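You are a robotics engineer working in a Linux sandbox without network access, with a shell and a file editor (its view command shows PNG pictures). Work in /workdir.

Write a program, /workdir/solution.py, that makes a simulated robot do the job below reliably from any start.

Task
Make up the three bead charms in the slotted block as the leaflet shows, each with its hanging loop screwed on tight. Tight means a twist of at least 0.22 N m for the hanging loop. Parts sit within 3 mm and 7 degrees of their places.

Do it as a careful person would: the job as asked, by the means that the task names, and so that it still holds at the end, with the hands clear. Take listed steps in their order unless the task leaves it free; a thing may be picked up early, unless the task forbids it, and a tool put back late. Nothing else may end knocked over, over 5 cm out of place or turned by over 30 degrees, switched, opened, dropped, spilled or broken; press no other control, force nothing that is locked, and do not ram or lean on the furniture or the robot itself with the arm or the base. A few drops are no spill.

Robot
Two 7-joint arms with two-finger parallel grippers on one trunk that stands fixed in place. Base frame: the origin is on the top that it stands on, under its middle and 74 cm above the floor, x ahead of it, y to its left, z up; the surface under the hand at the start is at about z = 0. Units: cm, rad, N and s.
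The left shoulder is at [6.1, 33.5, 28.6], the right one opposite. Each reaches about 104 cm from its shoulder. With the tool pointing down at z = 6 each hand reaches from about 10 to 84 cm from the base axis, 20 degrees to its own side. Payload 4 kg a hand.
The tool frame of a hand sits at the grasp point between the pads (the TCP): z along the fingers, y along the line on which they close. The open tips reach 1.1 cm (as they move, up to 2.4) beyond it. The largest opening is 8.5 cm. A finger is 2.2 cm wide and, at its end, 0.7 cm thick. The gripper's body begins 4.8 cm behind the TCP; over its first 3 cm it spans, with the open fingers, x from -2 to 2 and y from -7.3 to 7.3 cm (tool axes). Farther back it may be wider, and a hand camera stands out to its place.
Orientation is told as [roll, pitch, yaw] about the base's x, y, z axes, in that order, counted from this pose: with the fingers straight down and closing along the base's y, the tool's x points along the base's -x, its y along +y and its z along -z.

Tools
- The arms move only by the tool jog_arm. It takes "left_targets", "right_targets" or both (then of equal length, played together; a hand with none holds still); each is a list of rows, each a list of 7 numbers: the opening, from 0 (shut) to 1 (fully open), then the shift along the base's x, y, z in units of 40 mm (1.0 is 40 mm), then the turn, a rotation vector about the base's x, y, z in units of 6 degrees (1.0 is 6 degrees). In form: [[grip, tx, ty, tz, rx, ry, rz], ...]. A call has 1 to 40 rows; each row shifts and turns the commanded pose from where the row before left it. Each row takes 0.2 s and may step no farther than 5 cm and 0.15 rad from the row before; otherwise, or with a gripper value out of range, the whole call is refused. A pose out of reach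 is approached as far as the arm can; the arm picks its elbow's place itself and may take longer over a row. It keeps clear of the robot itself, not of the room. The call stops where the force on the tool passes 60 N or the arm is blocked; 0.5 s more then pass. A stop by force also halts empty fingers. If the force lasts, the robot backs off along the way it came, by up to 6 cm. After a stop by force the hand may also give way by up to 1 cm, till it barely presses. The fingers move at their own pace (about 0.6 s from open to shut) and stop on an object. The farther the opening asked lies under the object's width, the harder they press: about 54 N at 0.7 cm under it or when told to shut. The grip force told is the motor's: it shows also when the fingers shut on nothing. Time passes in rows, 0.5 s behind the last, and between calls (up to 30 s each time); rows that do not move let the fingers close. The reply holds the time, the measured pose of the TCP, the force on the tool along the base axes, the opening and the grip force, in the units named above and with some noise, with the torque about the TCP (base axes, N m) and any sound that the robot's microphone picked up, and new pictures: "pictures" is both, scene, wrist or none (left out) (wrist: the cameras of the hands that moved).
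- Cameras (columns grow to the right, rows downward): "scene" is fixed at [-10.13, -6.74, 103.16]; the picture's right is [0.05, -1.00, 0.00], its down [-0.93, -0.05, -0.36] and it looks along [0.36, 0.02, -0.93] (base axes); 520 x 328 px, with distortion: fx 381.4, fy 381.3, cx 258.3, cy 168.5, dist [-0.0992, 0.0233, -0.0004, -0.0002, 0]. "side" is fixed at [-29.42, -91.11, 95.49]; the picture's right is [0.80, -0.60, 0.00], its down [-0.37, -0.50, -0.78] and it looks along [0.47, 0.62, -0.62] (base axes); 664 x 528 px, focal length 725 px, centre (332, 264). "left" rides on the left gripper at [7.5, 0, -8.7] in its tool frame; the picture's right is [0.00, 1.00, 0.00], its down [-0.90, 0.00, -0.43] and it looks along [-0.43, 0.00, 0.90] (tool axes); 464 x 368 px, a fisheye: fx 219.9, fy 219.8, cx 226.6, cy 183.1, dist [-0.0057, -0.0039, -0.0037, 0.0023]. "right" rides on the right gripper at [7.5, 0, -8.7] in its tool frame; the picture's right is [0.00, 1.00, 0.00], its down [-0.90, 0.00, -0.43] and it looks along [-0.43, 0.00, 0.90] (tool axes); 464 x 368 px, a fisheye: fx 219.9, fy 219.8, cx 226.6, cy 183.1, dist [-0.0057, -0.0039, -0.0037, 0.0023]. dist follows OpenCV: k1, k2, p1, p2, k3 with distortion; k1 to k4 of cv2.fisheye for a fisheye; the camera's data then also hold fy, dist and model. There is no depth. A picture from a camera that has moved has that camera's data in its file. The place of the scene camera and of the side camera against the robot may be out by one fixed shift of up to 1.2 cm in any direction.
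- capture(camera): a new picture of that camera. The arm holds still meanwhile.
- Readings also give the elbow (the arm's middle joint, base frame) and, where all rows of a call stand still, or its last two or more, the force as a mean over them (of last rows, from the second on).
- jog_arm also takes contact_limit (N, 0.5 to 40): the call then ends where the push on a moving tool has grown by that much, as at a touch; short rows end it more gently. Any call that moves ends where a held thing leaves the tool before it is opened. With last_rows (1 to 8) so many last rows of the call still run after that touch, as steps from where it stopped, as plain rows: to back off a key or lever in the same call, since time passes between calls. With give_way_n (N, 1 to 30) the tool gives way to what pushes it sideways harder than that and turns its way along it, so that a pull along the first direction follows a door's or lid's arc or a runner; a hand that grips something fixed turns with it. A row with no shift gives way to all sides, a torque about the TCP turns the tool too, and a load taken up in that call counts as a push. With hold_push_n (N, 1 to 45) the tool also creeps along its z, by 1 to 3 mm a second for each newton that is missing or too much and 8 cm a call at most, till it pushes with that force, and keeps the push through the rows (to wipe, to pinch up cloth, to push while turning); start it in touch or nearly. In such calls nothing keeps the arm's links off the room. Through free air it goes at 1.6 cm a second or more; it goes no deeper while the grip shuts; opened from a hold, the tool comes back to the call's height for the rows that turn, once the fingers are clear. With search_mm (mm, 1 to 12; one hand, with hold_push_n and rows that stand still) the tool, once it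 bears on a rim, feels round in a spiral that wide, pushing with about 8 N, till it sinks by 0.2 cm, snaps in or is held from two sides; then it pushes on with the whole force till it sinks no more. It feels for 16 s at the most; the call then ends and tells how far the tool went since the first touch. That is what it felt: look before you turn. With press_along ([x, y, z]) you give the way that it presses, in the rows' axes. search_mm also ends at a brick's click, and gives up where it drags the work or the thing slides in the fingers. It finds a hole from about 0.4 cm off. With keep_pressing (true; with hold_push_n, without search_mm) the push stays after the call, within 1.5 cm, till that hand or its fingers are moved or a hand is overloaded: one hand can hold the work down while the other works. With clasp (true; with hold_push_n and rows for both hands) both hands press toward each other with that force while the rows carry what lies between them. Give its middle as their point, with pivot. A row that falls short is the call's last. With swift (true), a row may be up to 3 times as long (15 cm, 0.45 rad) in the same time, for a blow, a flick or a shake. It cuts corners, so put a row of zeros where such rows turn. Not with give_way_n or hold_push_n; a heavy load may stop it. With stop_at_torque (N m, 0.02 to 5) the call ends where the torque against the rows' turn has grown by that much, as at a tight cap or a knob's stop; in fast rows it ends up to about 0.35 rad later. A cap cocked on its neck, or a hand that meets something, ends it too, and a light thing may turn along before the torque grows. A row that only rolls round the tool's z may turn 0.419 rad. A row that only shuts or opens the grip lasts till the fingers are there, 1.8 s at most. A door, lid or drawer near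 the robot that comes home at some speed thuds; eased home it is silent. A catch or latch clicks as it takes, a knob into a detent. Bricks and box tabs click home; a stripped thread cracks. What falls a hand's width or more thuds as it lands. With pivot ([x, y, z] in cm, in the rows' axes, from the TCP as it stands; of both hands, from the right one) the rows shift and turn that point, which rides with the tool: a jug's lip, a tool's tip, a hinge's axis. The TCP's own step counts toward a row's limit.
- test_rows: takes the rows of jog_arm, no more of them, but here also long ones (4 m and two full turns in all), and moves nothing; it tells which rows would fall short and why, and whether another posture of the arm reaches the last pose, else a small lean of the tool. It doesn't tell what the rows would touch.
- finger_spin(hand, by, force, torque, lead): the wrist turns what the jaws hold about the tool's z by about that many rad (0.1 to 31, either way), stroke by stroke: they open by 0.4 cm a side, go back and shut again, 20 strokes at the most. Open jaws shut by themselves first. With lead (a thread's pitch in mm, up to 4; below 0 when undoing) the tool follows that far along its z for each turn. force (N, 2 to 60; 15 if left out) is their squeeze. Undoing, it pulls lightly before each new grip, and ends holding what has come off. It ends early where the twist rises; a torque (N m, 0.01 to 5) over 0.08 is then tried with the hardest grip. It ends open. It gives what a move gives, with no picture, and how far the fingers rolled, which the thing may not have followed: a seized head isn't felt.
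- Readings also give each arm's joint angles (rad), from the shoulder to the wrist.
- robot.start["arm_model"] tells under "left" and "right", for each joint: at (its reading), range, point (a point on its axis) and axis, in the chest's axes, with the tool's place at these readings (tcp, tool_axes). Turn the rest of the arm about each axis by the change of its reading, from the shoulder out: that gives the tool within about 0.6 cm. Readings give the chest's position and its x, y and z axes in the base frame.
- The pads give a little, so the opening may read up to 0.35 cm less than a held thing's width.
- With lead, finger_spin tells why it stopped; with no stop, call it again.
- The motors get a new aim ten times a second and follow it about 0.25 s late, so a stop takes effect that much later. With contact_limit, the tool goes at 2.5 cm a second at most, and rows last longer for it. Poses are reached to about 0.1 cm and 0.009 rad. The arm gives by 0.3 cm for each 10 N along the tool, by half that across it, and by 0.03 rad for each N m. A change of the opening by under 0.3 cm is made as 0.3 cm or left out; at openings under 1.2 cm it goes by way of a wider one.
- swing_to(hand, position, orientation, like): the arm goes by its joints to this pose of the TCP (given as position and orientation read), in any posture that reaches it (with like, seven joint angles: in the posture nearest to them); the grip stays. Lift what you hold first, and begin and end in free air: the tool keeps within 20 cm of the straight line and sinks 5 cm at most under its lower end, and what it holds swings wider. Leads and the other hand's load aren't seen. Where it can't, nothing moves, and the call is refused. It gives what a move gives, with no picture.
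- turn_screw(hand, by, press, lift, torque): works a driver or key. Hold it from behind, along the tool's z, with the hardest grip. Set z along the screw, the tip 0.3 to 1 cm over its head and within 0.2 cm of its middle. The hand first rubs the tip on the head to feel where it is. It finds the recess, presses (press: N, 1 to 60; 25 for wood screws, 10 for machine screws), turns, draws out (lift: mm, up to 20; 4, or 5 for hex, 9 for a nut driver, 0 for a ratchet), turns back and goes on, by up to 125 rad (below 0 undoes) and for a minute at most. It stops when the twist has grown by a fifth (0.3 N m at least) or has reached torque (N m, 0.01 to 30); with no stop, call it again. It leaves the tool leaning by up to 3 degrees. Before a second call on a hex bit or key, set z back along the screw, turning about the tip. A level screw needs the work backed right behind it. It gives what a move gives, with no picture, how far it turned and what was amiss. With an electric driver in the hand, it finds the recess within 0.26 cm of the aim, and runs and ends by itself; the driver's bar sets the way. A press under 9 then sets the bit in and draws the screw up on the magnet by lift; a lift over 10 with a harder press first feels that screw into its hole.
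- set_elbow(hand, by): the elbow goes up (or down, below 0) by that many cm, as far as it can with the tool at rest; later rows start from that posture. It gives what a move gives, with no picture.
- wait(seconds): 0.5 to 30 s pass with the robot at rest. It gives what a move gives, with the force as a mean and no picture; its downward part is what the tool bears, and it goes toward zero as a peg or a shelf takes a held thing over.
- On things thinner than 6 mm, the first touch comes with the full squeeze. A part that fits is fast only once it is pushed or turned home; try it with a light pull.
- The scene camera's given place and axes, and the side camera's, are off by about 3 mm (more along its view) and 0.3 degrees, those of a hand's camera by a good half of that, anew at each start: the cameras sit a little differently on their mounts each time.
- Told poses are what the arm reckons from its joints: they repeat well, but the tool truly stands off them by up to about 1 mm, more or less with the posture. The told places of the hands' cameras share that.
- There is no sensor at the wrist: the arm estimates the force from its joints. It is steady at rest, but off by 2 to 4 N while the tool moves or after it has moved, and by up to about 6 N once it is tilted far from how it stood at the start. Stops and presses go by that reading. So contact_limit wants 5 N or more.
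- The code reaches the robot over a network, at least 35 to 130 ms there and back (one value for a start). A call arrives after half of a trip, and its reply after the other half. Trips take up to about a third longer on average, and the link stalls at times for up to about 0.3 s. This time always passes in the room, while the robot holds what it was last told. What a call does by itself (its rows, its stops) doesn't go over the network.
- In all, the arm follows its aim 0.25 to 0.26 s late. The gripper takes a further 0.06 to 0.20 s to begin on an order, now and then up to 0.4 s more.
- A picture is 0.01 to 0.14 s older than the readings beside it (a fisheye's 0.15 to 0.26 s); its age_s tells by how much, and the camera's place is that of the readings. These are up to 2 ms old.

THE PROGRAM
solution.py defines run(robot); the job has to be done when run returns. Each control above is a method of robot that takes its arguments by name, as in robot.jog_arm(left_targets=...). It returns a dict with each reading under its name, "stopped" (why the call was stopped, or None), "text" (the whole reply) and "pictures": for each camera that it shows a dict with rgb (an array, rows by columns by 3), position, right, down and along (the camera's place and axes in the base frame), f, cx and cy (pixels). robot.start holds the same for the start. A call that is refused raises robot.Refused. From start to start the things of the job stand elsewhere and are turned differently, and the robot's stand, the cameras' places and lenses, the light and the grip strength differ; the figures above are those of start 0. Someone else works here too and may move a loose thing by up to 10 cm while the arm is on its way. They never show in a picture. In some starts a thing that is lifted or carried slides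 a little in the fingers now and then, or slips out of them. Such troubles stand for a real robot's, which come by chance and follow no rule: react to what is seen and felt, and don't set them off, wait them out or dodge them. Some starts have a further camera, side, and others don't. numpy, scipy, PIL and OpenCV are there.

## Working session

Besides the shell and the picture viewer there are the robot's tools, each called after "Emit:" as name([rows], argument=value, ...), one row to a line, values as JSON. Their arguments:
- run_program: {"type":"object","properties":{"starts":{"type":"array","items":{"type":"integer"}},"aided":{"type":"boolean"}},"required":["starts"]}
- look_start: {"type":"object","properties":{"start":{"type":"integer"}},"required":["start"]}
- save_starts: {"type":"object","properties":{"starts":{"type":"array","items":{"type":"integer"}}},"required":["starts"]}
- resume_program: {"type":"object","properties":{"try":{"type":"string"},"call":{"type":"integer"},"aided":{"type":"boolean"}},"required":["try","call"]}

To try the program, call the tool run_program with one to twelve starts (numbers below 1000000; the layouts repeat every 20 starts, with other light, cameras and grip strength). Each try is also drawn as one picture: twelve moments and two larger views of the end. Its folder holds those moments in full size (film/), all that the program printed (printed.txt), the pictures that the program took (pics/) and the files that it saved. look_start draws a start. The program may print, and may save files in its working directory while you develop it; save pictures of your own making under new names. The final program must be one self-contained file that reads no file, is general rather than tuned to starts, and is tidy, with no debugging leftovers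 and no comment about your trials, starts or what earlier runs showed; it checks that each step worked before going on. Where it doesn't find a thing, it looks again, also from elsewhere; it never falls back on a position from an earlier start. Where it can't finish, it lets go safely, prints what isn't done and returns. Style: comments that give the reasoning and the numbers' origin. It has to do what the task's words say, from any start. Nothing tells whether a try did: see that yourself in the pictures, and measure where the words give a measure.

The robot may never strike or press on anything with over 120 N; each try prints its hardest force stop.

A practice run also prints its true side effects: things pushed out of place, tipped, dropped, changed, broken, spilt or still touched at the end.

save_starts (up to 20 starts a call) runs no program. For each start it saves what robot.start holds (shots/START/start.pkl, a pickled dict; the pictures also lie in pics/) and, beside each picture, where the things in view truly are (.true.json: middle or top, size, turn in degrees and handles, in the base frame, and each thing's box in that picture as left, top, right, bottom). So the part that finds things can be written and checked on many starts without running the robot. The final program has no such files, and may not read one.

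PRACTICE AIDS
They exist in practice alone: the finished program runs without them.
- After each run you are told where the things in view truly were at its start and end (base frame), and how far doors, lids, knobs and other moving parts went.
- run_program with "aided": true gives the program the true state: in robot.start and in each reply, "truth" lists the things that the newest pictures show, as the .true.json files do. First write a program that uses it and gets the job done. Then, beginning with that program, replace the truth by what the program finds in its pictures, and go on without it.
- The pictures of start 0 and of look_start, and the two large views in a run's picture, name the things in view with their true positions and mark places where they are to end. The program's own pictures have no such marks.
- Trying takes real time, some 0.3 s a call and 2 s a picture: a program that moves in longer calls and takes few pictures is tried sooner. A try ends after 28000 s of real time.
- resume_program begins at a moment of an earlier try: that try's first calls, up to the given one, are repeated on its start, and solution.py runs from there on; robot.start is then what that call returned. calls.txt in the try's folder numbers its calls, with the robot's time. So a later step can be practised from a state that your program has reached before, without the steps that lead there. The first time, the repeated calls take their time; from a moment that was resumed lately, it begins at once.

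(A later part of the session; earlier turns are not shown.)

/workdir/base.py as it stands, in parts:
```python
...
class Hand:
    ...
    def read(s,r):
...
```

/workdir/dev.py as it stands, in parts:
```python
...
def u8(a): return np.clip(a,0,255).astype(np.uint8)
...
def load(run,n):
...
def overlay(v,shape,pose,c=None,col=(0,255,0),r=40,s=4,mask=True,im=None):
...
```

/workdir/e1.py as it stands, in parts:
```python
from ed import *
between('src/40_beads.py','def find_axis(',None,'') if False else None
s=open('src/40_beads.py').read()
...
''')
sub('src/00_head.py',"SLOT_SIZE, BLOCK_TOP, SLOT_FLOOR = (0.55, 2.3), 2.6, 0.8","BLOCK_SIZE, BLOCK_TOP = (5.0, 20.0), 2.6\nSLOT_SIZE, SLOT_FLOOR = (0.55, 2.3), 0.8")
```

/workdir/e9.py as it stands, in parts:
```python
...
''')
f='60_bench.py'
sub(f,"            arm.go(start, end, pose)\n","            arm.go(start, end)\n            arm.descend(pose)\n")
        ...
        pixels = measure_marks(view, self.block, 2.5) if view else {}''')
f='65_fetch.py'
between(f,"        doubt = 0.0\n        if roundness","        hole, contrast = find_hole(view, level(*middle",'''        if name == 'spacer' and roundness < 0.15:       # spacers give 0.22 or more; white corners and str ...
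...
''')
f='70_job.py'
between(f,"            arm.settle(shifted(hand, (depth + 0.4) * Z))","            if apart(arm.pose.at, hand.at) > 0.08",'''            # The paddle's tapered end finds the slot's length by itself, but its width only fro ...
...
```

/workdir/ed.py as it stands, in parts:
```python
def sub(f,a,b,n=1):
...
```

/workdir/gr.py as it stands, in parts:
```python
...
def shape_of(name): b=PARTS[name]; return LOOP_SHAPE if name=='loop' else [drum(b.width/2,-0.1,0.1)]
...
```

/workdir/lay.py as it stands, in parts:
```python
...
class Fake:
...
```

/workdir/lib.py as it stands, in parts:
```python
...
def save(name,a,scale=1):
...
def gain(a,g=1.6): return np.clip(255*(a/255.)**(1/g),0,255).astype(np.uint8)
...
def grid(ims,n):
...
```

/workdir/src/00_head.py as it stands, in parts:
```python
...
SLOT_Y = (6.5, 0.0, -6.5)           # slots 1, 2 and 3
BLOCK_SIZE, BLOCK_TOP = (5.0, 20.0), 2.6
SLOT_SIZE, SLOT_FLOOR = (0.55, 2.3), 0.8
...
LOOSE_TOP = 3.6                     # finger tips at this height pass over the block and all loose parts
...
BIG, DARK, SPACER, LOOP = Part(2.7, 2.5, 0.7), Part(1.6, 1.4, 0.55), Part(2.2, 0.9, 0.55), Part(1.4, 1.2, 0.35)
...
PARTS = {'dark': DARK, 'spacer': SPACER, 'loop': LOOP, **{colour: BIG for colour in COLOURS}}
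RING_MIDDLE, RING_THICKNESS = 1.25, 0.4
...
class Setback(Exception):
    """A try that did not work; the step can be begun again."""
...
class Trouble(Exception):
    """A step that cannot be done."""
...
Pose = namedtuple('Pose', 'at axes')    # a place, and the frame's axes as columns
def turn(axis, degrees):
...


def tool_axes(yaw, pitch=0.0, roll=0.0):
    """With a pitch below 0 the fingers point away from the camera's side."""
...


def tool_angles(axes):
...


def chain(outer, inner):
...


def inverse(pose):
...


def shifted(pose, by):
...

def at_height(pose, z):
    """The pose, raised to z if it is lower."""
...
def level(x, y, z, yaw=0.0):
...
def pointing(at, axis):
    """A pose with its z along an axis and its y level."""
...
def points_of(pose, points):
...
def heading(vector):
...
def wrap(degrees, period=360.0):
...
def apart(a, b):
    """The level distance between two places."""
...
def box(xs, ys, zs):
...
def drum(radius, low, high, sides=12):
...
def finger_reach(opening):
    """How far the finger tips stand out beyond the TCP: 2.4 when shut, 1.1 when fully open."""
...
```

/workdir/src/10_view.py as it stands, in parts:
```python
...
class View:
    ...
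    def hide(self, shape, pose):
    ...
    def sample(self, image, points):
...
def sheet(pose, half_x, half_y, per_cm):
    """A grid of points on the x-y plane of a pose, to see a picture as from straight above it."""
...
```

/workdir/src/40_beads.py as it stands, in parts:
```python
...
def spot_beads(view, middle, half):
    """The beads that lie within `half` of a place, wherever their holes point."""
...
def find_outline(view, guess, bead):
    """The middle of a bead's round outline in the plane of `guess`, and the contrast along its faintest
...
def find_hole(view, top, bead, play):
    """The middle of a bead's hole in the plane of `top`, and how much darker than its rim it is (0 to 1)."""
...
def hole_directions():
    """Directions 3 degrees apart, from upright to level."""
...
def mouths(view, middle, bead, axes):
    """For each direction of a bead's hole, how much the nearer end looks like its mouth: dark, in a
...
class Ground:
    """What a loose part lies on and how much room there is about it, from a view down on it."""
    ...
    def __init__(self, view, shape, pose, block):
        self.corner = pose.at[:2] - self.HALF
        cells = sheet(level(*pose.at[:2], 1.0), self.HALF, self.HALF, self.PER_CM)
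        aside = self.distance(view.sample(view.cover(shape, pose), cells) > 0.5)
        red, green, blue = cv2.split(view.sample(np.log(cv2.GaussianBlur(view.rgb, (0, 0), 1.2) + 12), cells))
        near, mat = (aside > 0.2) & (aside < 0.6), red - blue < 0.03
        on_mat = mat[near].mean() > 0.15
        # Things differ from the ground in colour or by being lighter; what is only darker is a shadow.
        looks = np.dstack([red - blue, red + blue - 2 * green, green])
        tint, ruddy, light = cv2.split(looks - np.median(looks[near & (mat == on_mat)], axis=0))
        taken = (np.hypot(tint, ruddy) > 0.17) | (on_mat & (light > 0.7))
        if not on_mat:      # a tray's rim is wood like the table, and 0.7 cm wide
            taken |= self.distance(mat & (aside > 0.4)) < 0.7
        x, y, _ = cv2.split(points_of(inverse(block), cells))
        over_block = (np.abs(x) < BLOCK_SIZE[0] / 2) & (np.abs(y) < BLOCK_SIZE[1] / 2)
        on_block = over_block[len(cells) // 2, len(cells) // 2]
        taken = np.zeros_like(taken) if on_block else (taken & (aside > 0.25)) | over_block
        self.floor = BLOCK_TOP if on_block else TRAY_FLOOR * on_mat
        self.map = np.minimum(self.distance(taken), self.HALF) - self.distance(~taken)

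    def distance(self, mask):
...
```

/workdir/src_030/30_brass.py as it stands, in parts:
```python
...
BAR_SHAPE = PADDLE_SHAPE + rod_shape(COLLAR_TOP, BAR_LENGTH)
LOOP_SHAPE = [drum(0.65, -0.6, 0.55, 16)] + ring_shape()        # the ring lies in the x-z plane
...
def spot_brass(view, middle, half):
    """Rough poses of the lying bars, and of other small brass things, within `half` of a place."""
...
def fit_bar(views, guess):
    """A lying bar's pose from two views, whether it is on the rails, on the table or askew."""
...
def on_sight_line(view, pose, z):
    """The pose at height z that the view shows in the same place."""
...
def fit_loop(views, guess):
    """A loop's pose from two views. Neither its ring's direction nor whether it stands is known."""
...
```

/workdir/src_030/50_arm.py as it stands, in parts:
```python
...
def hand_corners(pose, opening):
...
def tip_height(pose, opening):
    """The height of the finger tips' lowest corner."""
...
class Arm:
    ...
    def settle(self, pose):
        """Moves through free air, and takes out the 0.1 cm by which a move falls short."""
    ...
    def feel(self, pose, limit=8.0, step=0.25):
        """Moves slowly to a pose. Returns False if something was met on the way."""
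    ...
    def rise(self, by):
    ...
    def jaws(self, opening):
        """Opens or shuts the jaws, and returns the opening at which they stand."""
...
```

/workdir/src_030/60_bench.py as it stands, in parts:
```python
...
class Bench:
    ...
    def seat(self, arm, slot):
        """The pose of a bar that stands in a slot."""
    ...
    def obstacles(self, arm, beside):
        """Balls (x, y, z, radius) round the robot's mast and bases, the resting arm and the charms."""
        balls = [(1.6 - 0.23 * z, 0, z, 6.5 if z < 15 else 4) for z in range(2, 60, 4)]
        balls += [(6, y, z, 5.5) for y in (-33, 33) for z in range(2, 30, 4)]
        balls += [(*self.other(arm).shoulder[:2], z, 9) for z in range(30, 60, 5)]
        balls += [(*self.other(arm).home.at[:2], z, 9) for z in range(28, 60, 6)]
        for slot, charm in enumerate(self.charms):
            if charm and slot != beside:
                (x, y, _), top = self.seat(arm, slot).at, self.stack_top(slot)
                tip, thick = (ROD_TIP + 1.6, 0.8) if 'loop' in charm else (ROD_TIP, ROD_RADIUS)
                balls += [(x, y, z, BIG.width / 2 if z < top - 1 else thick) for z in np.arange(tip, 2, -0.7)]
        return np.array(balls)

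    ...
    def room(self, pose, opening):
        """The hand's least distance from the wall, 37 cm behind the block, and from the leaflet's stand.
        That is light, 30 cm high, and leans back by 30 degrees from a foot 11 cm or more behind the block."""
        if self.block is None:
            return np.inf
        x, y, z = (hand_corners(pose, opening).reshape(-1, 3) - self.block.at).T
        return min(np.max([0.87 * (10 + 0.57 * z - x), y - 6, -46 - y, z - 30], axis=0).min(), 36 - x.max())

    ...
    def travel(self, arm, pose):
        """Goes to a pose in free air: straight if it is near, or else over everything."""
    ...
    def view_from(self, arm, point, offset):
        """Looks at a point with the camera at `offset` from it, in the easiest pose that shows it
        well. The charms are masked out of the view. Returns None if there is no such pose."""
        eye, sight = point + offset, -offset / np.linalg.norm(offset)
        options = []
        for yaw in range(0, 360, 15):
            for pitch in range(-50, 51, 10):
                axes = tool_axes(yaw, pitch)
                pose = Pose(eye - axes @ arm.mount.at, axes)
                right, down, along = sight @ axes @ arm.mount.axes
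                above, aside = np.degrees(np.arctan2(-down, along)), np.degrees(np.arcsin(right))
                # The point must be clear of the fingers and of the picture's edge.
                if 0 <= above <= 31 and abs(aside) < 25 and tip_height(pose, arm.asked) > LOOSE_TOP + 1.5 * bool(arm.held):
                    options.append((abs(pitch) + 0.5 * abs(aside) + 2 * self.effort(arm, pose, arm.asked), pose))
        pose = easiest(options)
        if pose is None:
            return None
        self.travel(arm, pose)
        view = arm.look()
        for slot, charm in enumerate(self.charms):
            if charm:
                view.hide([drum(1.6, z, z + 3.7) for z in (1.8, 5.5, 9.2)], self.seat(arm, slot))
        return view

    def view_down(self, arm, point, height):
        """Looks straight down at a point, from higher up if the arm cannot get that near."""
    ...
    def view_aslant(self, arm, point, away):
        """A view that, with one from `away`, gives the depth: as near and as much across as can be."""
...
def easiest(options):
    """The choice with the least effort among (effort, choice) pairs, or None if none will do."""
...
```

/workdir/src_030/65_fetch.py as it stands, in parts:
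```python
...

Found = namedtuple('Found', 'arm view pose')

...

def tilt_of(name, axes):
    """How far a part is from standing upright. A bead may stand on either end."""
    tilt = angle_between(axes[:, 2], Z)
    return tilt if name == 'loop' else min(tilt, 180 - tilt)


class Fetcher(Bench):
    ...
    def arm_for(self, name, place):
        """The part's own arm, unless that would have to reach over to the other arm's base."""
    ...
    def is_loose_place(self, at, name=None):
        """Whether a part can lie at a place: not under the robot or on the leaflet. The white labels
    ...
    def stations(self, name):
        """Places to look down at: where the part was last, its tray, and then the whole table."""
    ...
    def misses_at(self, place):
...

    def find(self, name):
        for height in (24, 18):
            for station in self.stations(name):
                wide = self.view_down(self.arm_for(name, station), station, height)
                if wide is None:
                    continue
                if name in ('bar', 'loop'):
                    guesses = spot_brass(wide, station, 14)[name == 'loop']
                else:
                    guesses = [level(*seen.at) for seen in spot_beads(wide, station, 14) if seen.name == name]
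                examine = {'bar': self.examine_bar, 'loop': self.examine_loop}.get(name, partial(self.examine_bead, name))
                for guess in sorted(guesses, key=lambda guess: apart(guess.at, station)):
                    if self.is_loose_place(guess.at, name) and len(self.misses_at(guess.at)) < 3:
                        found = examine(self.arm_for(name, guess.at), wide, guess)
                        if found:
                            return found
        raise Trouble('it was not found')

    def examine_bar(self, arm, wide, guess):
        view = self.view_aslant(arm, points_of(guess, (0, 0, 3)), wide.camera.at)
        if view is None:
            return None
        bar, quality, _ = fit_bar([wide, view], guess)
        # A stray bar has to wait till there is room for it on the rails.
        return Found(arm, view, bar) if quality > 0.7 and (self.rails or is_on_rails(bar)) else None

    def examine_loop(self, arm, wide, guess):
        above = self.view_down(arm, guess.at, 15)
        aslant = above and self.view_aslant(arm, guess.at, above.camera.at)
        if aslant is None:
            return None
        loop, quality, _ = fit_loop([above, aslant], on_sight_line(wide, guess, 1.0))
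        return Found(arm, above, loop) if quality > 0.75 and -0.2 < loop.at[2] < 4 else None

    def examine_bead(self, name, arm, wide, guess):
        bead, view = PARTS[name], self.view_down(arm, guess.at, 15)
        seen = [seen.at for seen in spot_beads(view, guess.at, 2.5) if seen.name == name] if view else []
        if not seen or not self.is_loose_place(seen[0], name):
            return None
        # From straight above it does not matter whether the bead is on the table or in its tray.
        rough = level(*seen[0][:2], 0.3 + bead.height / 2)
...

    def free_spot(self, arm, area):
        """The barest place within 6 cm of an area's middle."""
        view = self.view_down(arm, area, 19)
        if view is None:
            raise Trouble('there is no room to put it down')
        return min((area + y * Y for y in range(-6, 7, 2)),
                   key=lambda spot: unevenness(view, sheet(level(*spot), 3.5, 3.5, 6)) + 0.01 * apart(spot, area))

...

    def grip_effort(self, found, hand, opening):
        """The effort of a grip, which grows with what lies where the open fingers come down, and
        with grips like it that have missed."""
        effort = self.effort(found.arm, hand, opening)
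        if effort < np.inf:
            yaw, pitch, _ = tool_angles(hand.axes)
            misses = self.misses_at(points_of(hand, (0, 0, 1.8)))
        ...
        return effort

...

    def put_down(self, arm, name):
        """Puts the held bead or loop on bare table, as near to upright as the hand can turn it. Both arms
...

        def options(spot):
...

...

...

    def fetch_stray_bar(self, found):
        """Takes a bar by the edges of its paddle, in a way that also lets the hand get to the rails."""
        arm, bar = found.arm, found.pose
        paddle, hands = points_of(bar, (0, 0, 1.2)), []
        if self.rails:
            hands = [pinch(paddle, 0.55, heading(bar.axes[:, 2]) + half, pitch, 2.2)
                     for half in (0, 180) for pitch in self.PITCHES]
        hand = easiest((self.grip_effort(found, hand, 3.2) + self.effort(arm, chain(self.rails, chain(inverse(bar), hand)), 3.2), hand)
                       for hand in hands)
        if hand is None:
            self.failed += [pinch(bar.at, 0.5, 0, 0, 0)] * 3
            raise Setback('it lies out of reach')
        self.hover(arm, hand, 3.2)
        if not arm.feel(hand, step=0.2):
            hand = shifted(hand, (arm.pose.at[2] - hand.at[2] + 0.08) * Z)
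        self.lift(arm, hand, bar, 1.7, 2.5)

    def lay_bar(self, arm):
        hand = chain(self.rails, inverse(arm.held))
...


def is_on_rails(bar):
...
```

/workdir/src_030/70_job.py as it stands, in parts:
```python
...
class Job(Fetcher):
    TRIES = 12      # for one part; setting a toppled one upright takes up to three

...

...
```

View /workdir/v/a.png

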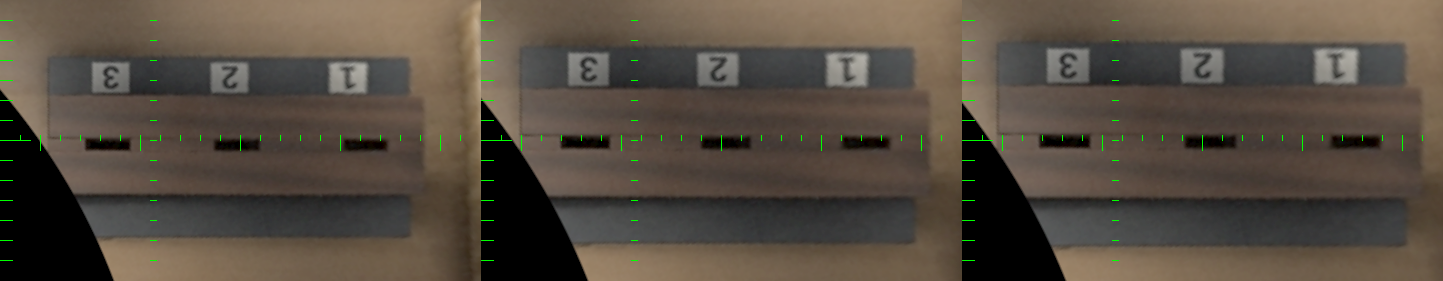

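```bash
cd /workdir; cat ed.py; cat > e2.py <<'E'
from ed import *
sub('00_head.py',"(5.0, 20.0), 2.6","(5.0, 19.0), 2.6")
sub('40_beads.py',"near, mat = (aside > 0.2) & (aside < 0.6), red - blue < 0.03","seen = (view.sample(view.clear, cells) > 0.99) & (aside > 0.25)\n        near, mat = (aside > 0.2) & (aside < 0.6), seen & (red - blue < 0.03)")
sub('40_beads.py',"taken = (np.hypot(tint, ruddy) > 0.17) | (on_mat & (light > 0.7))","taken = seen & ((np.hypot(tint, ruddy) > 0.2) | (on_mat & (light > 0.7)))")
sub('40_beads.py',"""and 0.7 cm wide
            taken |= self.distance(mat & (aside > 0.4)) < 0.7""","""and 1 cm wide
            taken |= (self.distance(mat) < 1.0) & (aside > 0.05)""")
sub('40_beads.py',"(taken & (aside > 0.25)) | over_block","taken | over_block")
F='65_fetch.py'
s=open('src/'+F).read()
a=s.index("Found = namedtuple"); b=s.index("def tilt_of(")
s=s[:a]+'''Found = namedtuple('Found', 'arm pose ground')
# Where the pads are to meet a part, how far under that the fingers may go, and how wide it is there.
Hold = namedtuple('Hold', 'point drop width yaws')
Grip = namedtuple('Grip', 'hold hand opening')


def pinch(point, drop, yaw, pitch, width, aside=0.0):
    """The hand's pose that has a point between its pads, `aside` from their middle, and no finger
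    corner more than `drop` under it; and how far the pads then reach past the point."""
    axes, sine = tool_axes(yaw, pitch), np.sin(np.radians(pitch))
    depth = min(0.8, (drop - 1.1 * abs(sine) - aside * sine) / np.sqrt(1 - sine ** 2))
    return Pose(point - axes @ (aside, 0, finger_reach(width) - depth), axes), depth


def finger_room(ground, grip):
    """How far the open fingers come down from anything but the part."""
    across, tip = grip.opening / 2 + np.array([0, 0.5, 1.0]), finger_reach(grip.opening)
    return ground.room(points_of(grip.hand, box((-1.1, -0.4, 0.4, 1.1), np.r_[across, -across], (tip, tip - 1.2)))).min()


def lying(axis):
    """A part that is tilted by over 70 degrees lies on its side."""
    return axis if abs(axis[2]) > 0.35 else turn(Z, heading(axis)) @ X


'''+s[b:]
a=s.index("    def find(self, name):"); b=s.index("    def free_spot(")
s=s[:a]+'''    def find(self, name):
        """Looks over the table twice; the second time from nearer, and again at places where grips have missed."""
        for height, misses in ((24, 3), (18, 6)):
            for station in self.stations(name):
                wide = self.view_down(self.arm_for(name, station), station, height)
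                if wide is None:
                    continue
                if name in ('bar', 'loop'):
                    guesses = spot_brass(wide, station, 14)[name == 'loop']
                else:
                    guesses = [level(*seen.at) for seen in spot_beads(wide, station, 14) if seen.name == name]
                examine = {'bar': self.examine_bar, 'loop': self.examine_loop}.get(name, partial(self.examine_bead, name))
                for guess in sorted(guesses, key=lambda guess: apart(guess.at, station)):
                    if self.is_loose_place(guess.at, name) and len(self.misses_at(guess.at)) < misses:
                        found = examine(self.arm_for(name, guess.at), wide, guess)
                        if found:
                            return found
        raise Trouble('it was not found')

    def examine_bar(self, arm, wide, guess):
        view = self.view_aslant(arm, points_of(guess, (0, 0, 3)), wide.camera.at)
        if view is None:
            return None
        bar, quality, _ = fit_bar([wide, view], guess)
        # A stray bar has to wait till there is room for it on the rails.
        if quality < 0.7 or not (self.rails or is_on_rails(bar)):
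            return None
        return Found(arm, bar, Ground(view, BAR_SHAPE, bar, self.block))

    def examine_loop(self, arm, wide, guess):
        above = self.view_down(arm, guess.at, 15)
        aslant = above and self.view_aslant(arm, guess.at, above.camera.at)
        if aslant is None:
            return None
        loop, quality, _ = fit_loop([above, aslant], on_sight_line(wide, guess, 1.0))
        if quality < 0.75 or not -0.2 < loop.at[2] < 4:
            return None
        ground, axis = Ground(above, LOOP_SHAPE, loop, self.block), loop.axes[:, 2]
        return Found(arm, loop if axis[2] > 0.99 else pointing(loop.at, lying(axis)), ground)

    def examine_bead(self, name, arm, wide, guess):
        bead, view = PARTS[name], self.view_down(arm, guess.at, 15)
        seen = [seen.at for seen in spot_beads(view, guess.at, 2.5) if seen.name == name] if view else []
        if not seen or not self.is_loose_place(seen[0], name):
            return None
        # From straight above it does not matter whether the bead is on the table or in its tray.
        rough = level(*seen[0][:2], 0.3 + bead.height / 2)
        middle, roundness = find_outline(view, rough, bead)
        if name == 'spacer' and roundness < 0.15:       # spacers give 0.22 or more; white corners and strips have gaps
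            return None
        doubt = 0.0
        if name == 'dark' and roundness < 0.1:
            # On wood a dark bead merges with its shadow: its colour places it, and its hole has to prove it.
            middle, doubt = rough.at, 0.35
        hole, contrast = find_hole(view, level(*middle[:2], 0.3 + bead.height), bead, 0.6)
        # A bead that is tilted by less than 20 degrees falls back on its flat end.
        upright = contrast > 0.3 + doubt / 2 and apart(hole, middle) < 0.13 + 0.06 * bead.height + doubt
        if upright:
            middle = hole if doubt else (hole + middle) / 2
        ground = Ground(view, [drum(bead.width / 2, 0, 0)], level(*middle[:2], rough.at[2]), self.block)
        if upright:
            return Found(arm, level(*middle), ground)
        middle = np.r_[middle[:2], ground.floor + 0.48 * bead.width]
        axis, likeness = self.hole_axis(arm, view, middle, bead)
        return Found(arm, pointing(middle, lying(axis)), ground) if likeness > 0.25 + 0.7 * doubt else None

    def hole_axis(self, arm, view, middle, bead):
        """Looks at a toppled bead from where its hole seems to be, and from other sides, till a view
        leaves no doubt. Returns the hole's direction, and how much like a mouth it has looked."""
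        axes, bearings = hole_directions(), list(range(0, 360, 45))
        scores = [mouths(view, middle, bead, axes)]
        while True:
            best = np.sum(np.power(scores, 4), axis=0).argmax()     # one good view counts for more than many poor ones
            likeness = max(score[best] for score in scores)
            if not bearings or likeness > (1.0 if bead is BIG else 0.7):
                return axes[best], likeness
            bearing = min(bearings, key=lambda bearing: abs(wrap(bearing - heading(axes[best]))))
            bearings.remove(bearing)
            view = self.view_from(arm, middle, turn(Z, bearing) @ (13, 0, 11))
            if view:
                scores.append(mouths(view, middle, bead, axes))

'''+s[b:]
a=s.index("    def grip_effort("); b=s.index("    def put_down(")
s=s[:a]+'''    def grip_effort(self, found, grip):
        """The effort of a grip, which grows as the open fingers run short of room, and with grips
        like it that have missed."""
        yaw, pitch, _ = tool_angles(grip.hand.axes)
        room = finger_room(found.ground, grip)
        return (self.effort(found.arm, grip.hand, grip.opening) + abs(pitch) + 100 * np.clip(0.3 - room, 0, 2) + 200 * (room < -0.1)
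                + sum(100 for miss in self.misses_at(grip.hold.point) if abs(wrap(tool_angles(miss.axes)[0] - yaw, 180)) < 25))

    def grips(self, found, hold, to_turn=False):
        """For each yaw the least tilted grips that will do, with their efforts. A tilt takes the wrist
        away from the shoulder, or the hand away from a charm. To stand a part up, the hand starts at
        -21 degrees, which leaves 12 of the 90 for the part to fall by itself."""
        def grip(yaw, pitch, aside, play):
            hand, depth = pinch(hold.point, hold.drop, yaw, pitch, hold.width, aside)
            return Grip(hold, hand, max(hold.width, LOOP.width) + play) if depth > 0.15 else None

        # The place of a toppled part is less well known, so the jaws open wider if they can.
        plays = (1.5, 0.7) if to_turn else (0.9, 0.6)
        for yaw in hold.yaws:
            # A tilted hand holds near the pads' lower corner, unless it is to tilt the other way later.
            tilts = ((pitch, 0.0 if to_turn and abs(pitch) < 25 else -0.5 * np.sign(pitch))
                     for pitch in sorted(self.PITCHES, key=lambda pitch: abs(pitch + 21 * to_turn)))
            tilts = (tilt for tilt in tilts if self.effort(found.arm, grip(yaw, *tilt, 0).hand, hold.width + plays[1]) < np.inf)
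            for (pitch, usual), play in itertools.product(itertools.islice(tilts, 3), plays):
                for aside in (usual, -0.65, 0.65):      # beside a rim, the pads' edge has to do
                    option = grip(yaw, pitch, aside, play)
                    if option:
                        yield self.grip_effort(found, option) + 25 * abs(aside - usual) + 15 * (play < plays[0]), option

    def hover(self, arm, hand, opening):
        """Opens the jaws, and brings them over a grip."""
        arm.jaws(opening)
        over = shifted(hand, Z * max(1.5, LOOSE_TOP - tip_height(hand, opening)))
        self.travel(arm, over)
        arm.settle(over)

    def lift(self, arm, hand, part, narrowest, widest):
        """Shuts the jaws at a grip and lifts the part, if it is as wide as it should be."""
        opening = arm.asked
        arm.settle(hand)
        if not narrowest < arm.jaws(0) < widest:
            self.failed.append(hand)
            arm.jaws(opening)
            raise Setback('the jaws did not get it')
        held = chain(inverse(arm.pose), part)
        arm.held = Pose(held.at - Y * held.at[1] * (np.linalg.norm(held.at) < 4), held.axes)     # the jaws centre it
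        arm.rise(4)

    def choose_grip(self, found, name, part):
        """The easiest grip for a bead or loop at the pose `part`, or None if there is none."""
        size, floor, upright = PARTS[name], found.ground.floor, tilt_of(name, part.axes) < 1
        point, along = at_height(part, floor + 0.7).at, heading(part.axes[:, 2])
        holds = [Hold(point, point[2] - floor - 0.15, size.width, range(0, 360, 10))]
        if name == 'loop' and not upright:
            # Across the barrel, or from end to end where that is the only way to get it out.
            holds = [holds[0]._replace(yaws=[along + half + off for half in (0, 180) for off in range(-15, 16, 5)]),
                     holds[0]._replace(point=point + 0.7 * turn(Z, along) @ X, width=2.7, yaws=(along - 90, along + 90))]
        elif name == 'loop' and found.arm is self.left:
            # A loop is held by the faces of its ring, which the jaws turn square to them.
            ring = heading(part.axes[:, 0])
            yaws = [ring + half + off for half in (0, 180) for off in range(-30, 31, 10)]
            grip = easiest((effort + 0.7 * abs(wrap(tool_angles(grip.hand.axes)[0] - ring, 180)), grip) for effort, grip
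                           in self.grips(found, Hold(part.at + RING_MIDDLE * Z, 0.5, RING_THICKNESS, yaws)))
            if grip and finger_room(found.ground, grip) > -0.5:     # these fingers stay over a rim
                return grip

        def tilt_left(hand):
            return min(tilt_of(name, tool_axes(0, rest) @ hand.axes.T @ part.axes) for rest in self.RESTS)

        return easiest((effort + (0 if upright else 2 * tilt_left(grip.hand)), grip)
                       for hold in holds for effort, grip in self.grips(found, hold, not upright) if effort < np.inf)

    def fetch(self, name):
        """Gets a bead or loop into its own arm's hand, upright. One that lies on its side or
        awkwardly is put down on bare table first."""
        found, size = self.find(name), PARTS[name]
        arm, floor, upright = found.arm, found.ground.floor, tilt_of(name, found.pose.axes) < 1
        part = Pose(np.r_[found.pose.at[:2], floor + (size.height if upright else size.width) / 2], found.pose.axes)
        grip = self.choose_grip(found, name, part)
        if not self.swept and (grip is None or (size is not BIG and finger_room(found.ground, grip) < -0.5)):
            self.sweep_clear(found, size)
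            raise Setback('it has to be pushed clear first')
        self.swept = False
        if grip is None:
            self.failed += [level(*part.at[:2], -1.8)] * 3
            raise Setback('it lies out of reach')
        self.hover(arm, grip.hand, grip.opening)
        # The finger tips feel for the floor beside the part. If they meet something higher, that is
        # a rim, unless other grips have missed too: then the part may lie on it.
        arm.feel(shifted(grip.hand, -(tip_height(grip.hand, grip.opening) + 0.3) * Z), step=0.3)
        touched = tip_height(arm.pose, grip.opening) - floor
        higher = touched * Z * (touched < 0.6 or len(self.misses_at(part.at)) in (2, 5))
        if touched > grip.hold.point[2] + higher[2] - floor - 0.15:
            self.failed.append(grip.hand)
            raise Setback('something is in the way of the fingers')
        hand, width = at_height(shifted(grip.hand, higher), arm.pose.at[2] + 0.1), grip.hold.width
        if width == RING_THICKNESS:
            self.lift(arm, hand, level(*part.at + higher, tool_angles(hand.axes)[0]), 0.25, 0.6)
            return
        self.lift(arm, hand, shifted(part, higher), (width if upright else size.height) - 0.35, width + 0.3)
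        if not upright or name == 'loop' or arm is not self.right:
            raise Setback('it has to be put down upright and within reach')

    def sweep_clear(self, found, size):
        """Pushes a part to where it has more room, with the shut fingers just over whatever is behind it."""
        arm, ground, options = found.arm, found.ground, []
        for way in range(0, 360, 15):
            lane = level(*found.pose.at[:2], ground.floor + 0.2, way)
            rooms = np.minimum(ground.room(points_of(lane, np.outer([1, 2, 3], X))), 2.5)
            for yaw, pitch in itertools.product((way - 90, way + 90), self.PITCHES):
                hand, _ = pinch(points_of(lane, -(size.width / 2 + 1.0) * X), 0.0, yaw, pitch, 0.0)
                effort = max(self.effort(arm, shifted(hand, far * lane.axes[:, 0]), 0.0) for far in (0, 3))
                options.append((abs(pitch) + effort - 50 * rooms.sum(), (hand, 3 * lane.axes[:, 0])))
        self.swept, choice = True, easiest(options)
        if choice:
            hand, stroke = choice
            self.hover(arm, hand, 0.1)
            if not arm.feel(hand, limit=6, step=0.2):
                arm.rise(0.2)
            arm.feel(shifted(arm.pose, stroke), limit=6)
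            self.hint = found.pose.at + stroke

'''+s[b:]
a=s.index("    def fetch_stray_bar("); b=s.index("    def lay_bar(")
s=s[:a]+'''    def fetch_stray_bar(self, found):
        """Takes a bar by the edges of its paddle, in a way that also lets the hand get to the rails."""
        arm, bar = found.arm, found.pose
        along = heading(bar.axes[:, 2])
        grips = self.grips(found, Hold(points_of(bar, (0, 0, 1.2)), 0.55, 2.2, (along, along + 180))) if self.rails else ()
        grip = easiest((effort + self.effort(arm, chain(self.rails, chain(inverse(bar), grip.hand)), grip.opening), grip)
                       for effort, grip in grips)
        if grip is None:
            self.failed += [level(*bar.at[:2], -1.8)] * 3
            raise Setback('it lies out of reach')
        self.hover(arm, grip.hand, grip.opening)
        arm.feel(grip.hand, step=0.2)
        self.lift(arm, at_height(grip.hand, arm.pose.at[2] + 0.08), bar, 1.7, 2.5)

'''+s[b:]
open('src/'+F,'w').write(s)
sub('60_bench.py','''        x, y, z = (hand_corners(pose, opening).reshape(-1, 3) - self.block.at).T
        return min(np.max([0.87 * (10 + 0.57 * z - x), y - 6, -46 - y, z - 30], axis=0).min(), 36 - x.max())''',
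'''        x, y, z = (hand_corners(pose, opening) - self.block.at).T
        foot = np.array([11, 10, 10, 10, 10, 10])       # only the fingers may come right up to it
        return min(np.max([0.87 * (foot + 0.57 * z - x), y - 6, -46 - y, z - 30], axis=0).min(), 36 - x.max())''')
sub('70_job.py',"TRIES = 12 ","TRIES = 20 ")
E
python3 e2.py; sed -n 1,40p lay.py; ./brief.sh 030_start10 '===== bar3' 12 200
```

```text
def sub(f,a,b,n=1):
    p='/workdir/src/'+f; s=open(p).read()
    assert s.count(a)>=1,('missing',f,a[:60]); assert n==0 or s.count(a)==n,('count',s.count(a),a[:60])
    open(p,'w').write(s.replace(a,b))
def between(f,a,b,new):
    p='/workdir/src/'+f; s=open(p).read(); i=s.index(a); j=s.index(b,i) if b else len(s)
    open(p,'w').write(s[:i]+new+s[j:])
from dev import *
import json
def layout(s):
    T={}
    for f in sorted(glob.glob(f'/workdir/shots/{s}/pics/*.true.json')):
        for t in json.load(open(f))['things']: T[(t['name'],*t['centre'])]=t
    return list(T.values())
class Fake:
    def __init__(self,s): self.start=lib.start(s)
    class Refused(Exception): pass
if __name__=='__main__':
    for s in range(20):
        T=layout(s); st=lib.start(s)
        B=[t for t in T if 'bar' in t['name']]
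        print(s,np.round(st['chest position'],1),[(*t['centre'][:2],t['yaw']) for t in B],[tuple(t['centre'][:2]) for t in T if 'loop' in t['name']],{t['name'] for t in T}-{'charm bar','dark wooden bead','confetti bead','spacer disc','hanging loop'})
[232s v18] ===== bar3 252r
[250s v20] found bar <[30.32 10.22 2.2 ] z[1.0, 0.03, 0.0] h2> true-est [-0.12 0.02 -0. ] tilt 90 yaw -88.0
[277s v21] lifted l [36.37 10.56 7.21] [ 1. 45. -0.] o0.36 held <[ 3.59 -0.04 4.98] z[-0.71, 0, -0.7] h-0> true-est [-0.12 -0.02 0.02] tilt 90 yaw -88.0
[285s v21] DROP bar3 [33.14 -7.65 20. ] 25
[288s v21] !!! Slipped _stress_add/stand_bar/_stress_travel on purpose
[342s v27] found bar <[ 30.95 -11.52 1.26] z[0.99, 0.1, 0.02] h6> true-est [ 0.08 -0.45 2.04] tilt 84 yaw -86.0
[342s v27] !!! Setback stand_bar/fetch_bar/fetch_stray_bar it lies out of reach
[722s v64] !!! Trouble stand_bar/fetch_bar/find it was not found
[722s v64] ===== dark1 666r
[747s v66] found dark <[ 31.71 -32.58 1.35] z[0, 0, 1.0] h0> true-est [-0.01 -0.02 -0.15] tilt 0 yaw 160.0
[774s v66] lifted r [ 31.7 -32.54 7.07] [160. 0. 0.] o1.59 held <[-0.03 0. 1.79] z[0, 0, -1.0] h-200> true-est [ 0.03 0.03 -0.08] tilt 0 yaw 160.0
[796s v68] ===== dark2 743r
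```

```bash
cd /workdir; sed -n '/^def fit_shape/,$p' src/30_brass.py | sed -n '1,200p' | awk '/^def (fit_shape|on_sight_line|fit_bar|spot_brass)/{p=1;print;next} /^def /{p=0} p'; grep -E 'v2[2-7]\].*(brass|fit_bar|look)' runs/030_start10/log.txt | cut -c1-130 | tail -8; cat > t.py <<'E'
from dev import *
ims=[]
for n in (26,27):
    v=load('030_start10',n); ims.append(overlay(v,BAR_SHAPE,pointing((30.95,-11.52,1.26),np.array((0.99,0.1,0.02))),c=np.array((35,-11.5,2.5)),r=110,s=2))
save('a',np.hstack(ims))
E
python3 t.py
```

```text
def fit_shape(views, shape, pose, middle, spread):
    """Moves a shape till its outline matches the brass in the views, from blurred to sharp.
    `spread` is how far it may be off along and about its own axes (0: not at all)."""
    middle, spread = np.array(middle, float), np.array(spread, float)
    free, step = np.flatnonzero(spread), np.zeros(6)
    probes = np.diag([0.04] * 3 + [np.degrees(0.04 / np.abs(np.vstack(shape) - middle).max())] * 2 + [3.0])
    windows = [Window(view, shape, pose, 24) for view in views]

    def misses(trial):
        # Neighbouring pixels err together, hence the low weight against `spread`.
        placed = nudged(pose, middle, trial)
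        return np.concatenate([window.misses(shape, placed) for window in windows] + [0.5 * trial[free] / spread[free]])

    for blur in (3.0, 1.8, 1.2):
        for _ in range(4):
            for window in windows:
                window.expect(shape, nudged(pose, middle, step), blur)
            slopes = np.array([(misses(step + probes[k]) - misses(step - probes[k])) / 2 for k in free])
            change = np.linalg.solve(slopes @ slopes.T, -slopes @ misses(step))
            step[free] += np.clip(change, -8, 8) * probes[free, free]
            if np.abs(change).max() < 0.1 * blur:
                break
    pose = nudged(pose, middle, step)
    left, whole = sum(window.tally(shape, pose) for window in windows)
    return Fit(pose, 1 - left / max(whole, 1e-6), whole - left)


def spot_brass(view, middle, half):
    """Rough poses of the lying bars, and of other small brass things, within `half` of a place."""
    per_cm = 8
    cells = sheet(level(*middle[:2], 1.5), half + 9, half + 9, per_cm)
    brass = view.sample(view.brass() * view.clear, cells)
    radius = np.linalg.norm(sheet(level(0, 0, 0), 2.4, 2.4, per_cm), axis=-1)
    core, rim = (np.float32(mask / mask.sum()) for mask in (radius < 0.6, (radius > 1.8) & (radius < 2.4)))
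    blobs = cv2.filter2D(brass, -1, core) - cv2.filter2D(brass, -1, rim)
    turns = np.radians(np.arange(0, 360, 1.5))
    along = np.stack([np.cos(turns), np.sin(turns)], -1)[:, None]
    across = along[..., ::-1] * (-1, 1)
    bars, others = [], []
    for i, j in peaks(blobs * (np.abs(cells - middle)[..., :2].max(2) < half), 0.35, 2.2 * per_cm):
        def strip(side):
            spots = np.float32((i, j) + per_cm * (along * np.arange(2.2, 9, 0.2)[:, None] + across * side))
            return cv2.remap(brass, spots[..., 1], spots[..., 0], cv2.INTER_LINEAR)

        # A bar shows as a thin ridge of brass that runs away from its paddle.
        sides = np.arange(-0.45, 0.46, 0.15)
        ridges = np.array([np.percentile(strip(s) - np.maximum(strip(s - 0.6), strip(s + 0.6)), 35, axis=1)
                           for s in sides])
        side, way = np.unravel_index(ridges.argmax(), ridges.shape)
        if ridges.max() > 0.13:
            end = cells[i, j] + np.r_[sides[side] * across[way, 0] - 1.3 * along[way, 0], 0]
            bars.append(pointing(end, np.r_[along[way, 0], 0]))
        else:
            others.append(level(*cells[i, j]))
    return bars, others


def fit_bar(views, guess):
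    """A lying bar's pose from two views, whether it is on the rails, on the table or askew."""
    low, high = (on_sight_line(views[0], guess, z) for z in (0.5, RAIL_Z))
    free = max((fit_shape(views, BAR_SHAPE, start, (0, 0, 4), (1, 0.5, 0.7, 5, 8, 0)) for start in (low, high)),
               key=lambda fit: fit.quality)
    # The thin rod's slope is poorly seen, so the rails are believed if they explain about as much.
    on_rails = fit_shape(views, BAR_SHAPE, high, (0, 0, 4), (0, 0.5, 0.7, 5, 0, 0))
    return on_rails if on_rails.quality > free.quality - 0.05 else free


def on_sight_line(view, pose, z):
    """The pose at height z that the view shows in the same place."""
    sight = pose.at - view.camera.at
    return shifted(pose, sight * (z - pose.at[2]) / sight[2])


[316s v24] look fetch_bar/find/view_down/view_from l [27.29 24.81 15.11] [150.  -0.  -0.] q[ 26   4   5 137   0  39   9] F[0.5 1.1
[316s v24]    brass [] [[27.0, 10.0], [27.0, 16.0], [26.8, 21.9]]
[322s v25] look fetch_bar/find/view_down/view_from l [29.47  4.43 15.12] [135.   0.   0.] q[ 49  20  -1 114   1  45  -6] F[ 2.1 -0
[322s v25]    brass [] [[35.4, -12.5]]
[329s v26] look fetch_bar/find/view_down/view_from l [ 29.49 -11.56  15.1 ] [135.   0.   0.] q[ 61  35  -2  88   1  57 -18] F[1.1 
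[329s v26]    brass [[30.9, -11.5]] [[37.3, -27.5], [25.6, -28.6]]
[342s v27] look find/examine_bar/view_aslant/view_from l [27.15 -8.2   6.57] [-135.    0.    0.] q[  64   38    1  102   -1   40 -
[342s v27]    fit_bar <[ 30.95 -11.52   1.26] z[0.99, 0.1, 0.02] h6> 0.88 161.42
```

View /workdir/v/a.png

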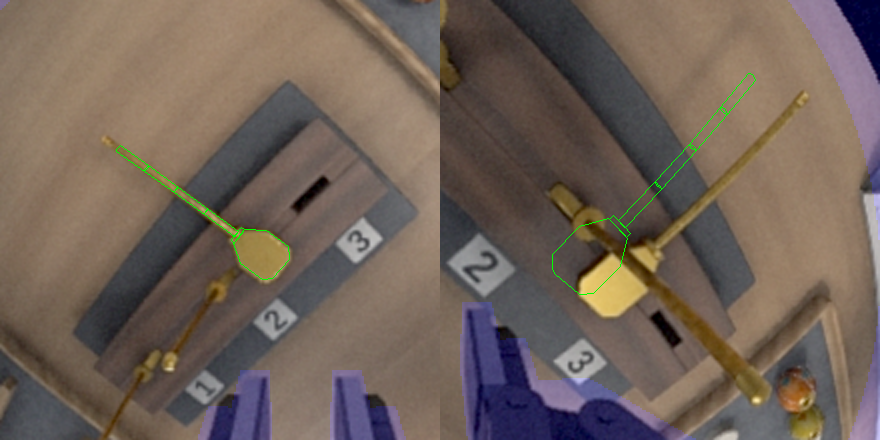

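```bash
cd /workdir; cat > e3.py <<'E'
from ed import *
sub('60_bench.py','''        eye, sight = point + offset, -offset / np.linalg.norm(offset)
        options = []
''','''        eye, sight = point + offset, -offset / np.linalg.norm(offset)
        charms = [self.seat(arm, slot) for slot, charm in enumerate(self.charms) if charm]
        if any(apart(passed, point) > 1 and passed[2] < 13 and apart(passed, charm.at) < 2
               for passed in np.linspace(point, eye, 20) for charm in charms):
            return None
        options = []
''')
sub('60_bench.py','''        for slot, charm in enumerate(self.charms):
            if charm:
                view.hide([drum(1.6, z, z + 3.7) for z in (1.8, 5.5, 9.2)], self.seat(arm, slot))
''','''        for charm in charms:
            view.hide([drum(1.6, z, z + 3.7) for z in (1.8, 5.5, 9.2)], charm)
''')
sub('60_bench.py',"Returns None if there is no such pose.","Returns None if there is no such\n        pose, or if a charm would be in the way.")
F='65_fetch.py'
sub(F,'''        def grip(yaw, pitch, aside, play):
            hand, depth = pinch(hold.point, hold.drop, yaw, pitch, hold.width, aside)
            return Grip(hold, hand, max(hold.width, LOOP.width) + play) if depth > 0.15 else None

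        # The place''','''        at, width = partial(pinch, hold.point, hold.drop, hold.width), max(hold.width, LOOP.width)
        # The place''')
sub(F,'''            tilts = (tilt for tilt in tilts if self.effort(found.arm, grip(yaw, *tilt, 0).hand, hold.width + plays[1]) < np.inf)
''','''            tilts = (tilt for tilt in tilts if self.effort(found.arm, at(yaw, *tilt)[0], width + plays[1]) < np.inf)
''')
sub(F,'''                    option = grip(yaw, pitch, aside, play)
                    if option:
                        yield self.grip_effort(found, option) + 25 * abs(aside - usual) + 15 * (play < plays[0]), option
''','''                    hand, depth = at(yaw, pitch, aside)
                    if depth > 0.15:
                        grip = Grip(hold, hand, width + play)
                        yield self.grip_effort(found, grip) + 25 * abs(aside - usual) + 15 * (play < plays[0]), grip
''')
sub(F,"def pinch(point, drop, yaw, pitch, width, aside=0.0):","def pinch(point, drop, width, yaw, pitch, aside=0.0):")
sub(F,"* X), 0.0, yaw, pitch, 0.0)","* X), 0.0, 0.0, yaw, pitch)")
E
python3 e3.py; cat > gt.py <<'E'
import time
from gr import *
from lay import Fake
jobs={}
def job_for(run,v):
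    s=int(run[9:])%20
    if s not in jobs: jobs[s]=Job(Fake(s))
    j=jobs[s]; j.block=j.left.block=j.right.block=v.block; j.failed=[]
    return j
random.seed(int(sys.argv[1])); random.shuffle(cases); ims=[]; n=[0,0]; seen=set(); T=[]
for run,k,name,p in cases:
    v=load(run,k); size=PARTS[name]
    g=Ground(v,shape_of(name),p,v.block); odd=g.floor!=0.5 or p.axes[2,2]<0.9
    key=(run,*np.round(p.at[:2]/2))
    near=g.room(p.at[None])[0]-size.width/2
    if n[int(odd)]>=(11,33)[int(odd)] or key in seen or (odd and near>2): continue
    n[int(odd)]+=1; seen.add(key); j=job_for(run,v); arm=j.left if v.side=='left' else j.right
    j.charms=[['bar','dark','pink','spacer','blue'][:{'dark':1,'loop':5,'spacer':3}.get(name,2)]]*3
    if p.axes[2,2]<0.99: p=pointing(p.at,lying(p.axes[:,2]))
    f=Found(arm,p,g); up=tilt_of(name,p.axes)<1
    part=Pose(np.r_[p.at[:2],g.floor+(size.height if up else size.width)/2],p.axes)
    t=time.time(); grip=j.choose_grip(f,name,part); T.append(time.time()-t)
    im=gain(u8(v.sample(v.rgb,sheet(level(*p.at[:2],1.0),5,5,14))),1.6).copy()
    txt='none'
    if grip:
        for sd in(-1,1):
            q=points_of(grip.hand,box((-1.1,1.1),(sd*grip.opening/2,sd*(grip.opening/2+.75)),(finger_reach(grip.opening),)))
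            cv2.polylines(im,[cv2.convexHull(np.int32(np.round(((q[:,:2]-p.at[:2])*14+70)[:,::-1])))],True,(0,255,0))
        txt=f'r{finger_room(g,grip):.1f} p{tool_angles(grip.hand.axes)[1]:.0f} o{grip.opening:.1f}'
    cv2.putText(im,f'{run[1:3]}.{run[9:]}.{k} t{tilt_of(name,p.axes):.0f}',(1,10),0,0.35,(255,255,0)); cv2.putText(im,txt,(1,136),0,0.35,(255,255,0)); ims.append(im)
    if sum(n)==44: break
save('a',grid(ims,11)); print(np.round(np.percentile(T,[50,100]),1))
E
python3 gt.py 1
```

```text
[0.4 1.3]
```

View /workdir/v/a.png

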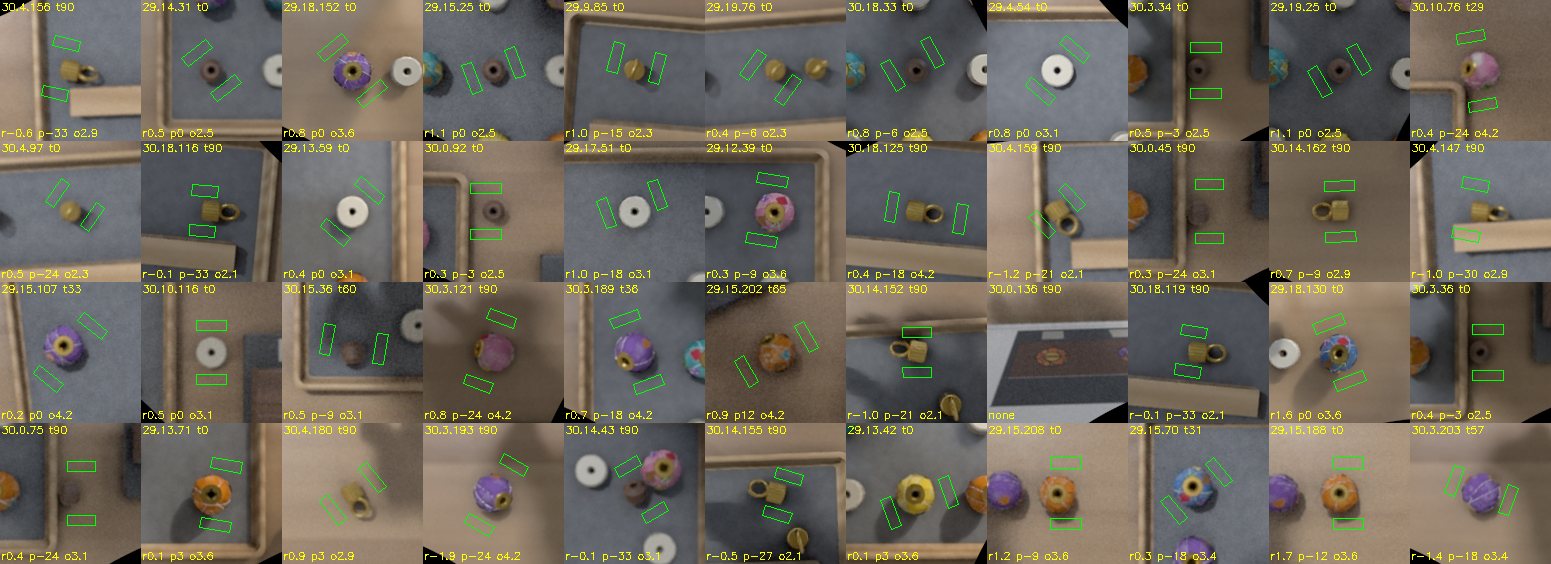

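```bash
cd /workdir; cat > t.py <<'E'
from gr import *
rows=[]
for run,k,name,p in cases:
    v=load(run,k); w=PARTS[name].width/2
    c=np.log(v.sample(cv2.GaussianBlur(v.rgb,(0,0),1.2),points_of(level(*p.at[:2],1.0),drum(w+0.5,0,0,24))[None])[0]+12)
    t=c[:,0]-c[:,2]; b=points_of(inverse(v.block),p.at)
    rows.append((np.percentile(t,20),np.median(c[:,1]),run[1:3]+'.'+run[9:]+f'.{k}',b[0],b[1]))
t=np.array([r[0] for r in rows]); h,e=np.histogram(t,np.arange(-0.4,0.5,0.03)); print(*[f'{a:.2f}:{n}' for a,n in zip(e,h) if n])
for r in sorted(rows):
    if -0.045<r[0]<0.12: print(f'{r[0]:.2f} {r[1]:.1f} {r[2]} ({r[3]:.0f},{r[4]:.0f})',end=' | ')
E
python3 t.py
```

```text
-0.31:1 -0.25:1 -0.22:3 -0.19:17 -0.16:117 -0.13:97 -0.10:34 -0.07:2 -0.04:6 -0.01:4 0.05:2 0.26:2 0.29:9 0.32:24 0.35:52 0.38:25 0.41:13 0.44:2
-0.04 4.3 29.13.26 (-1,-24) | -0.04 4.4 29.13.59 (-1,-19) | -0.04 3.5 29.5.75 (5,-18) | -0.02 3.4 30.15.56 (4,-17) | -0.02 4.3 30.18.82 (4,-19) | -0.02 3.9 29.16.74 (-6,26) | -0.01 4.0 29.16.86 (-5,20) | -0.01 4.0 29.16.80 (-6,31) | 0.01 3.7 30.0.136 (16,-47) | 0.01 3.7 30.0.113 (15,-47) | 0.07 4.2 29.13.71 (4,-19) | 0.07 4.2 29.13.42 (4,-24) | 
```

```bash
cd /workdir; sed -i 's/seen \& (red - blue < 0.03)/seen \& (red - blue < 0.12)/' src/40_beads.py; cat > t.py <<'E'
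from gr import *
for run,k,name,p in cases:
    if (run,k) in (('030_start3',193),('030_start3',203)):
        v=load(run,k); c=np.log(v.sample(cv2.GaussianBlur(v.rgb,(0,0),1.2),sheet(level(*p.at[:2],1.0),4,4,1))+12)
        print(np.round((c[...,0]-c[...,2])*100).astype(int)[::2]); g=Ground(v,shape_of(name),p,v.block); print(g.floor,g.map[30:111:20,30:111:10].round(1))
E
python3 t.py
```

```text
[[ 29  27  27  32  34  40  43  41  41]
 [ 37  37  35  33  36  42  41  42  43]
 [ 39  39  38 -34 -39  43  39  43  43]
 [ 42  41  41  41  41  42  42  41  42]
 [ 44  44  43  43  44  44  45  44  42]]
0.5 [[-4.3 -3.7 -3.2 -2.9 -2.7 -2.6 -2.8 -3.4 -2.6]
 [-3.2 -2.3 -1.5 -1.  -0.8 -0.6 -1.3 -2.2 -3.2]
 [-2.8 -1.8 -0.8  0.1  0.4 -0.2 -1.  -2.  -3. ]
 [-2.  -2.1 -1.2 -0.6 -0.8 -1.5 -2.3 -3.  -3.7]
 [-0.2 -0.7 -1.2 -1.7 -2.3 -2.9 -3.5 -4.1 -4.9]]
[[ 29  27  27  27  33  34  37  39  41]
 [ 36  35  35  35  33  41  42  42  42]
 [ 40  38  38 -37 -36 -29  39  42  43]
 [ 42  41  41  41  40  41  43  42  42]
 [ 43  44  44  43  43  45  44  44  42]]
0.5 [[-4.1 -3.5 -3.1 -2.8 -2.6 -2.7 -3.  -2.8 -2.5]
 [-2.8 -2.  -1.3 -0.9 -0.6 -0.8 -1.6 -2.2 -3. ]
 [-2.5 -1.5 -0.5  0.5  1.1  0.6 -0.4 -1.4 -2.4]
 [-2.1 -2.4 -1.7 -1.1 -0.7 -1.  -1.3 -2.  -2.8]
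 [-0.3 -0.8 -1.3 -1.8 -2.3 -2.9 -3.2 -3.5 -4.1]]
```

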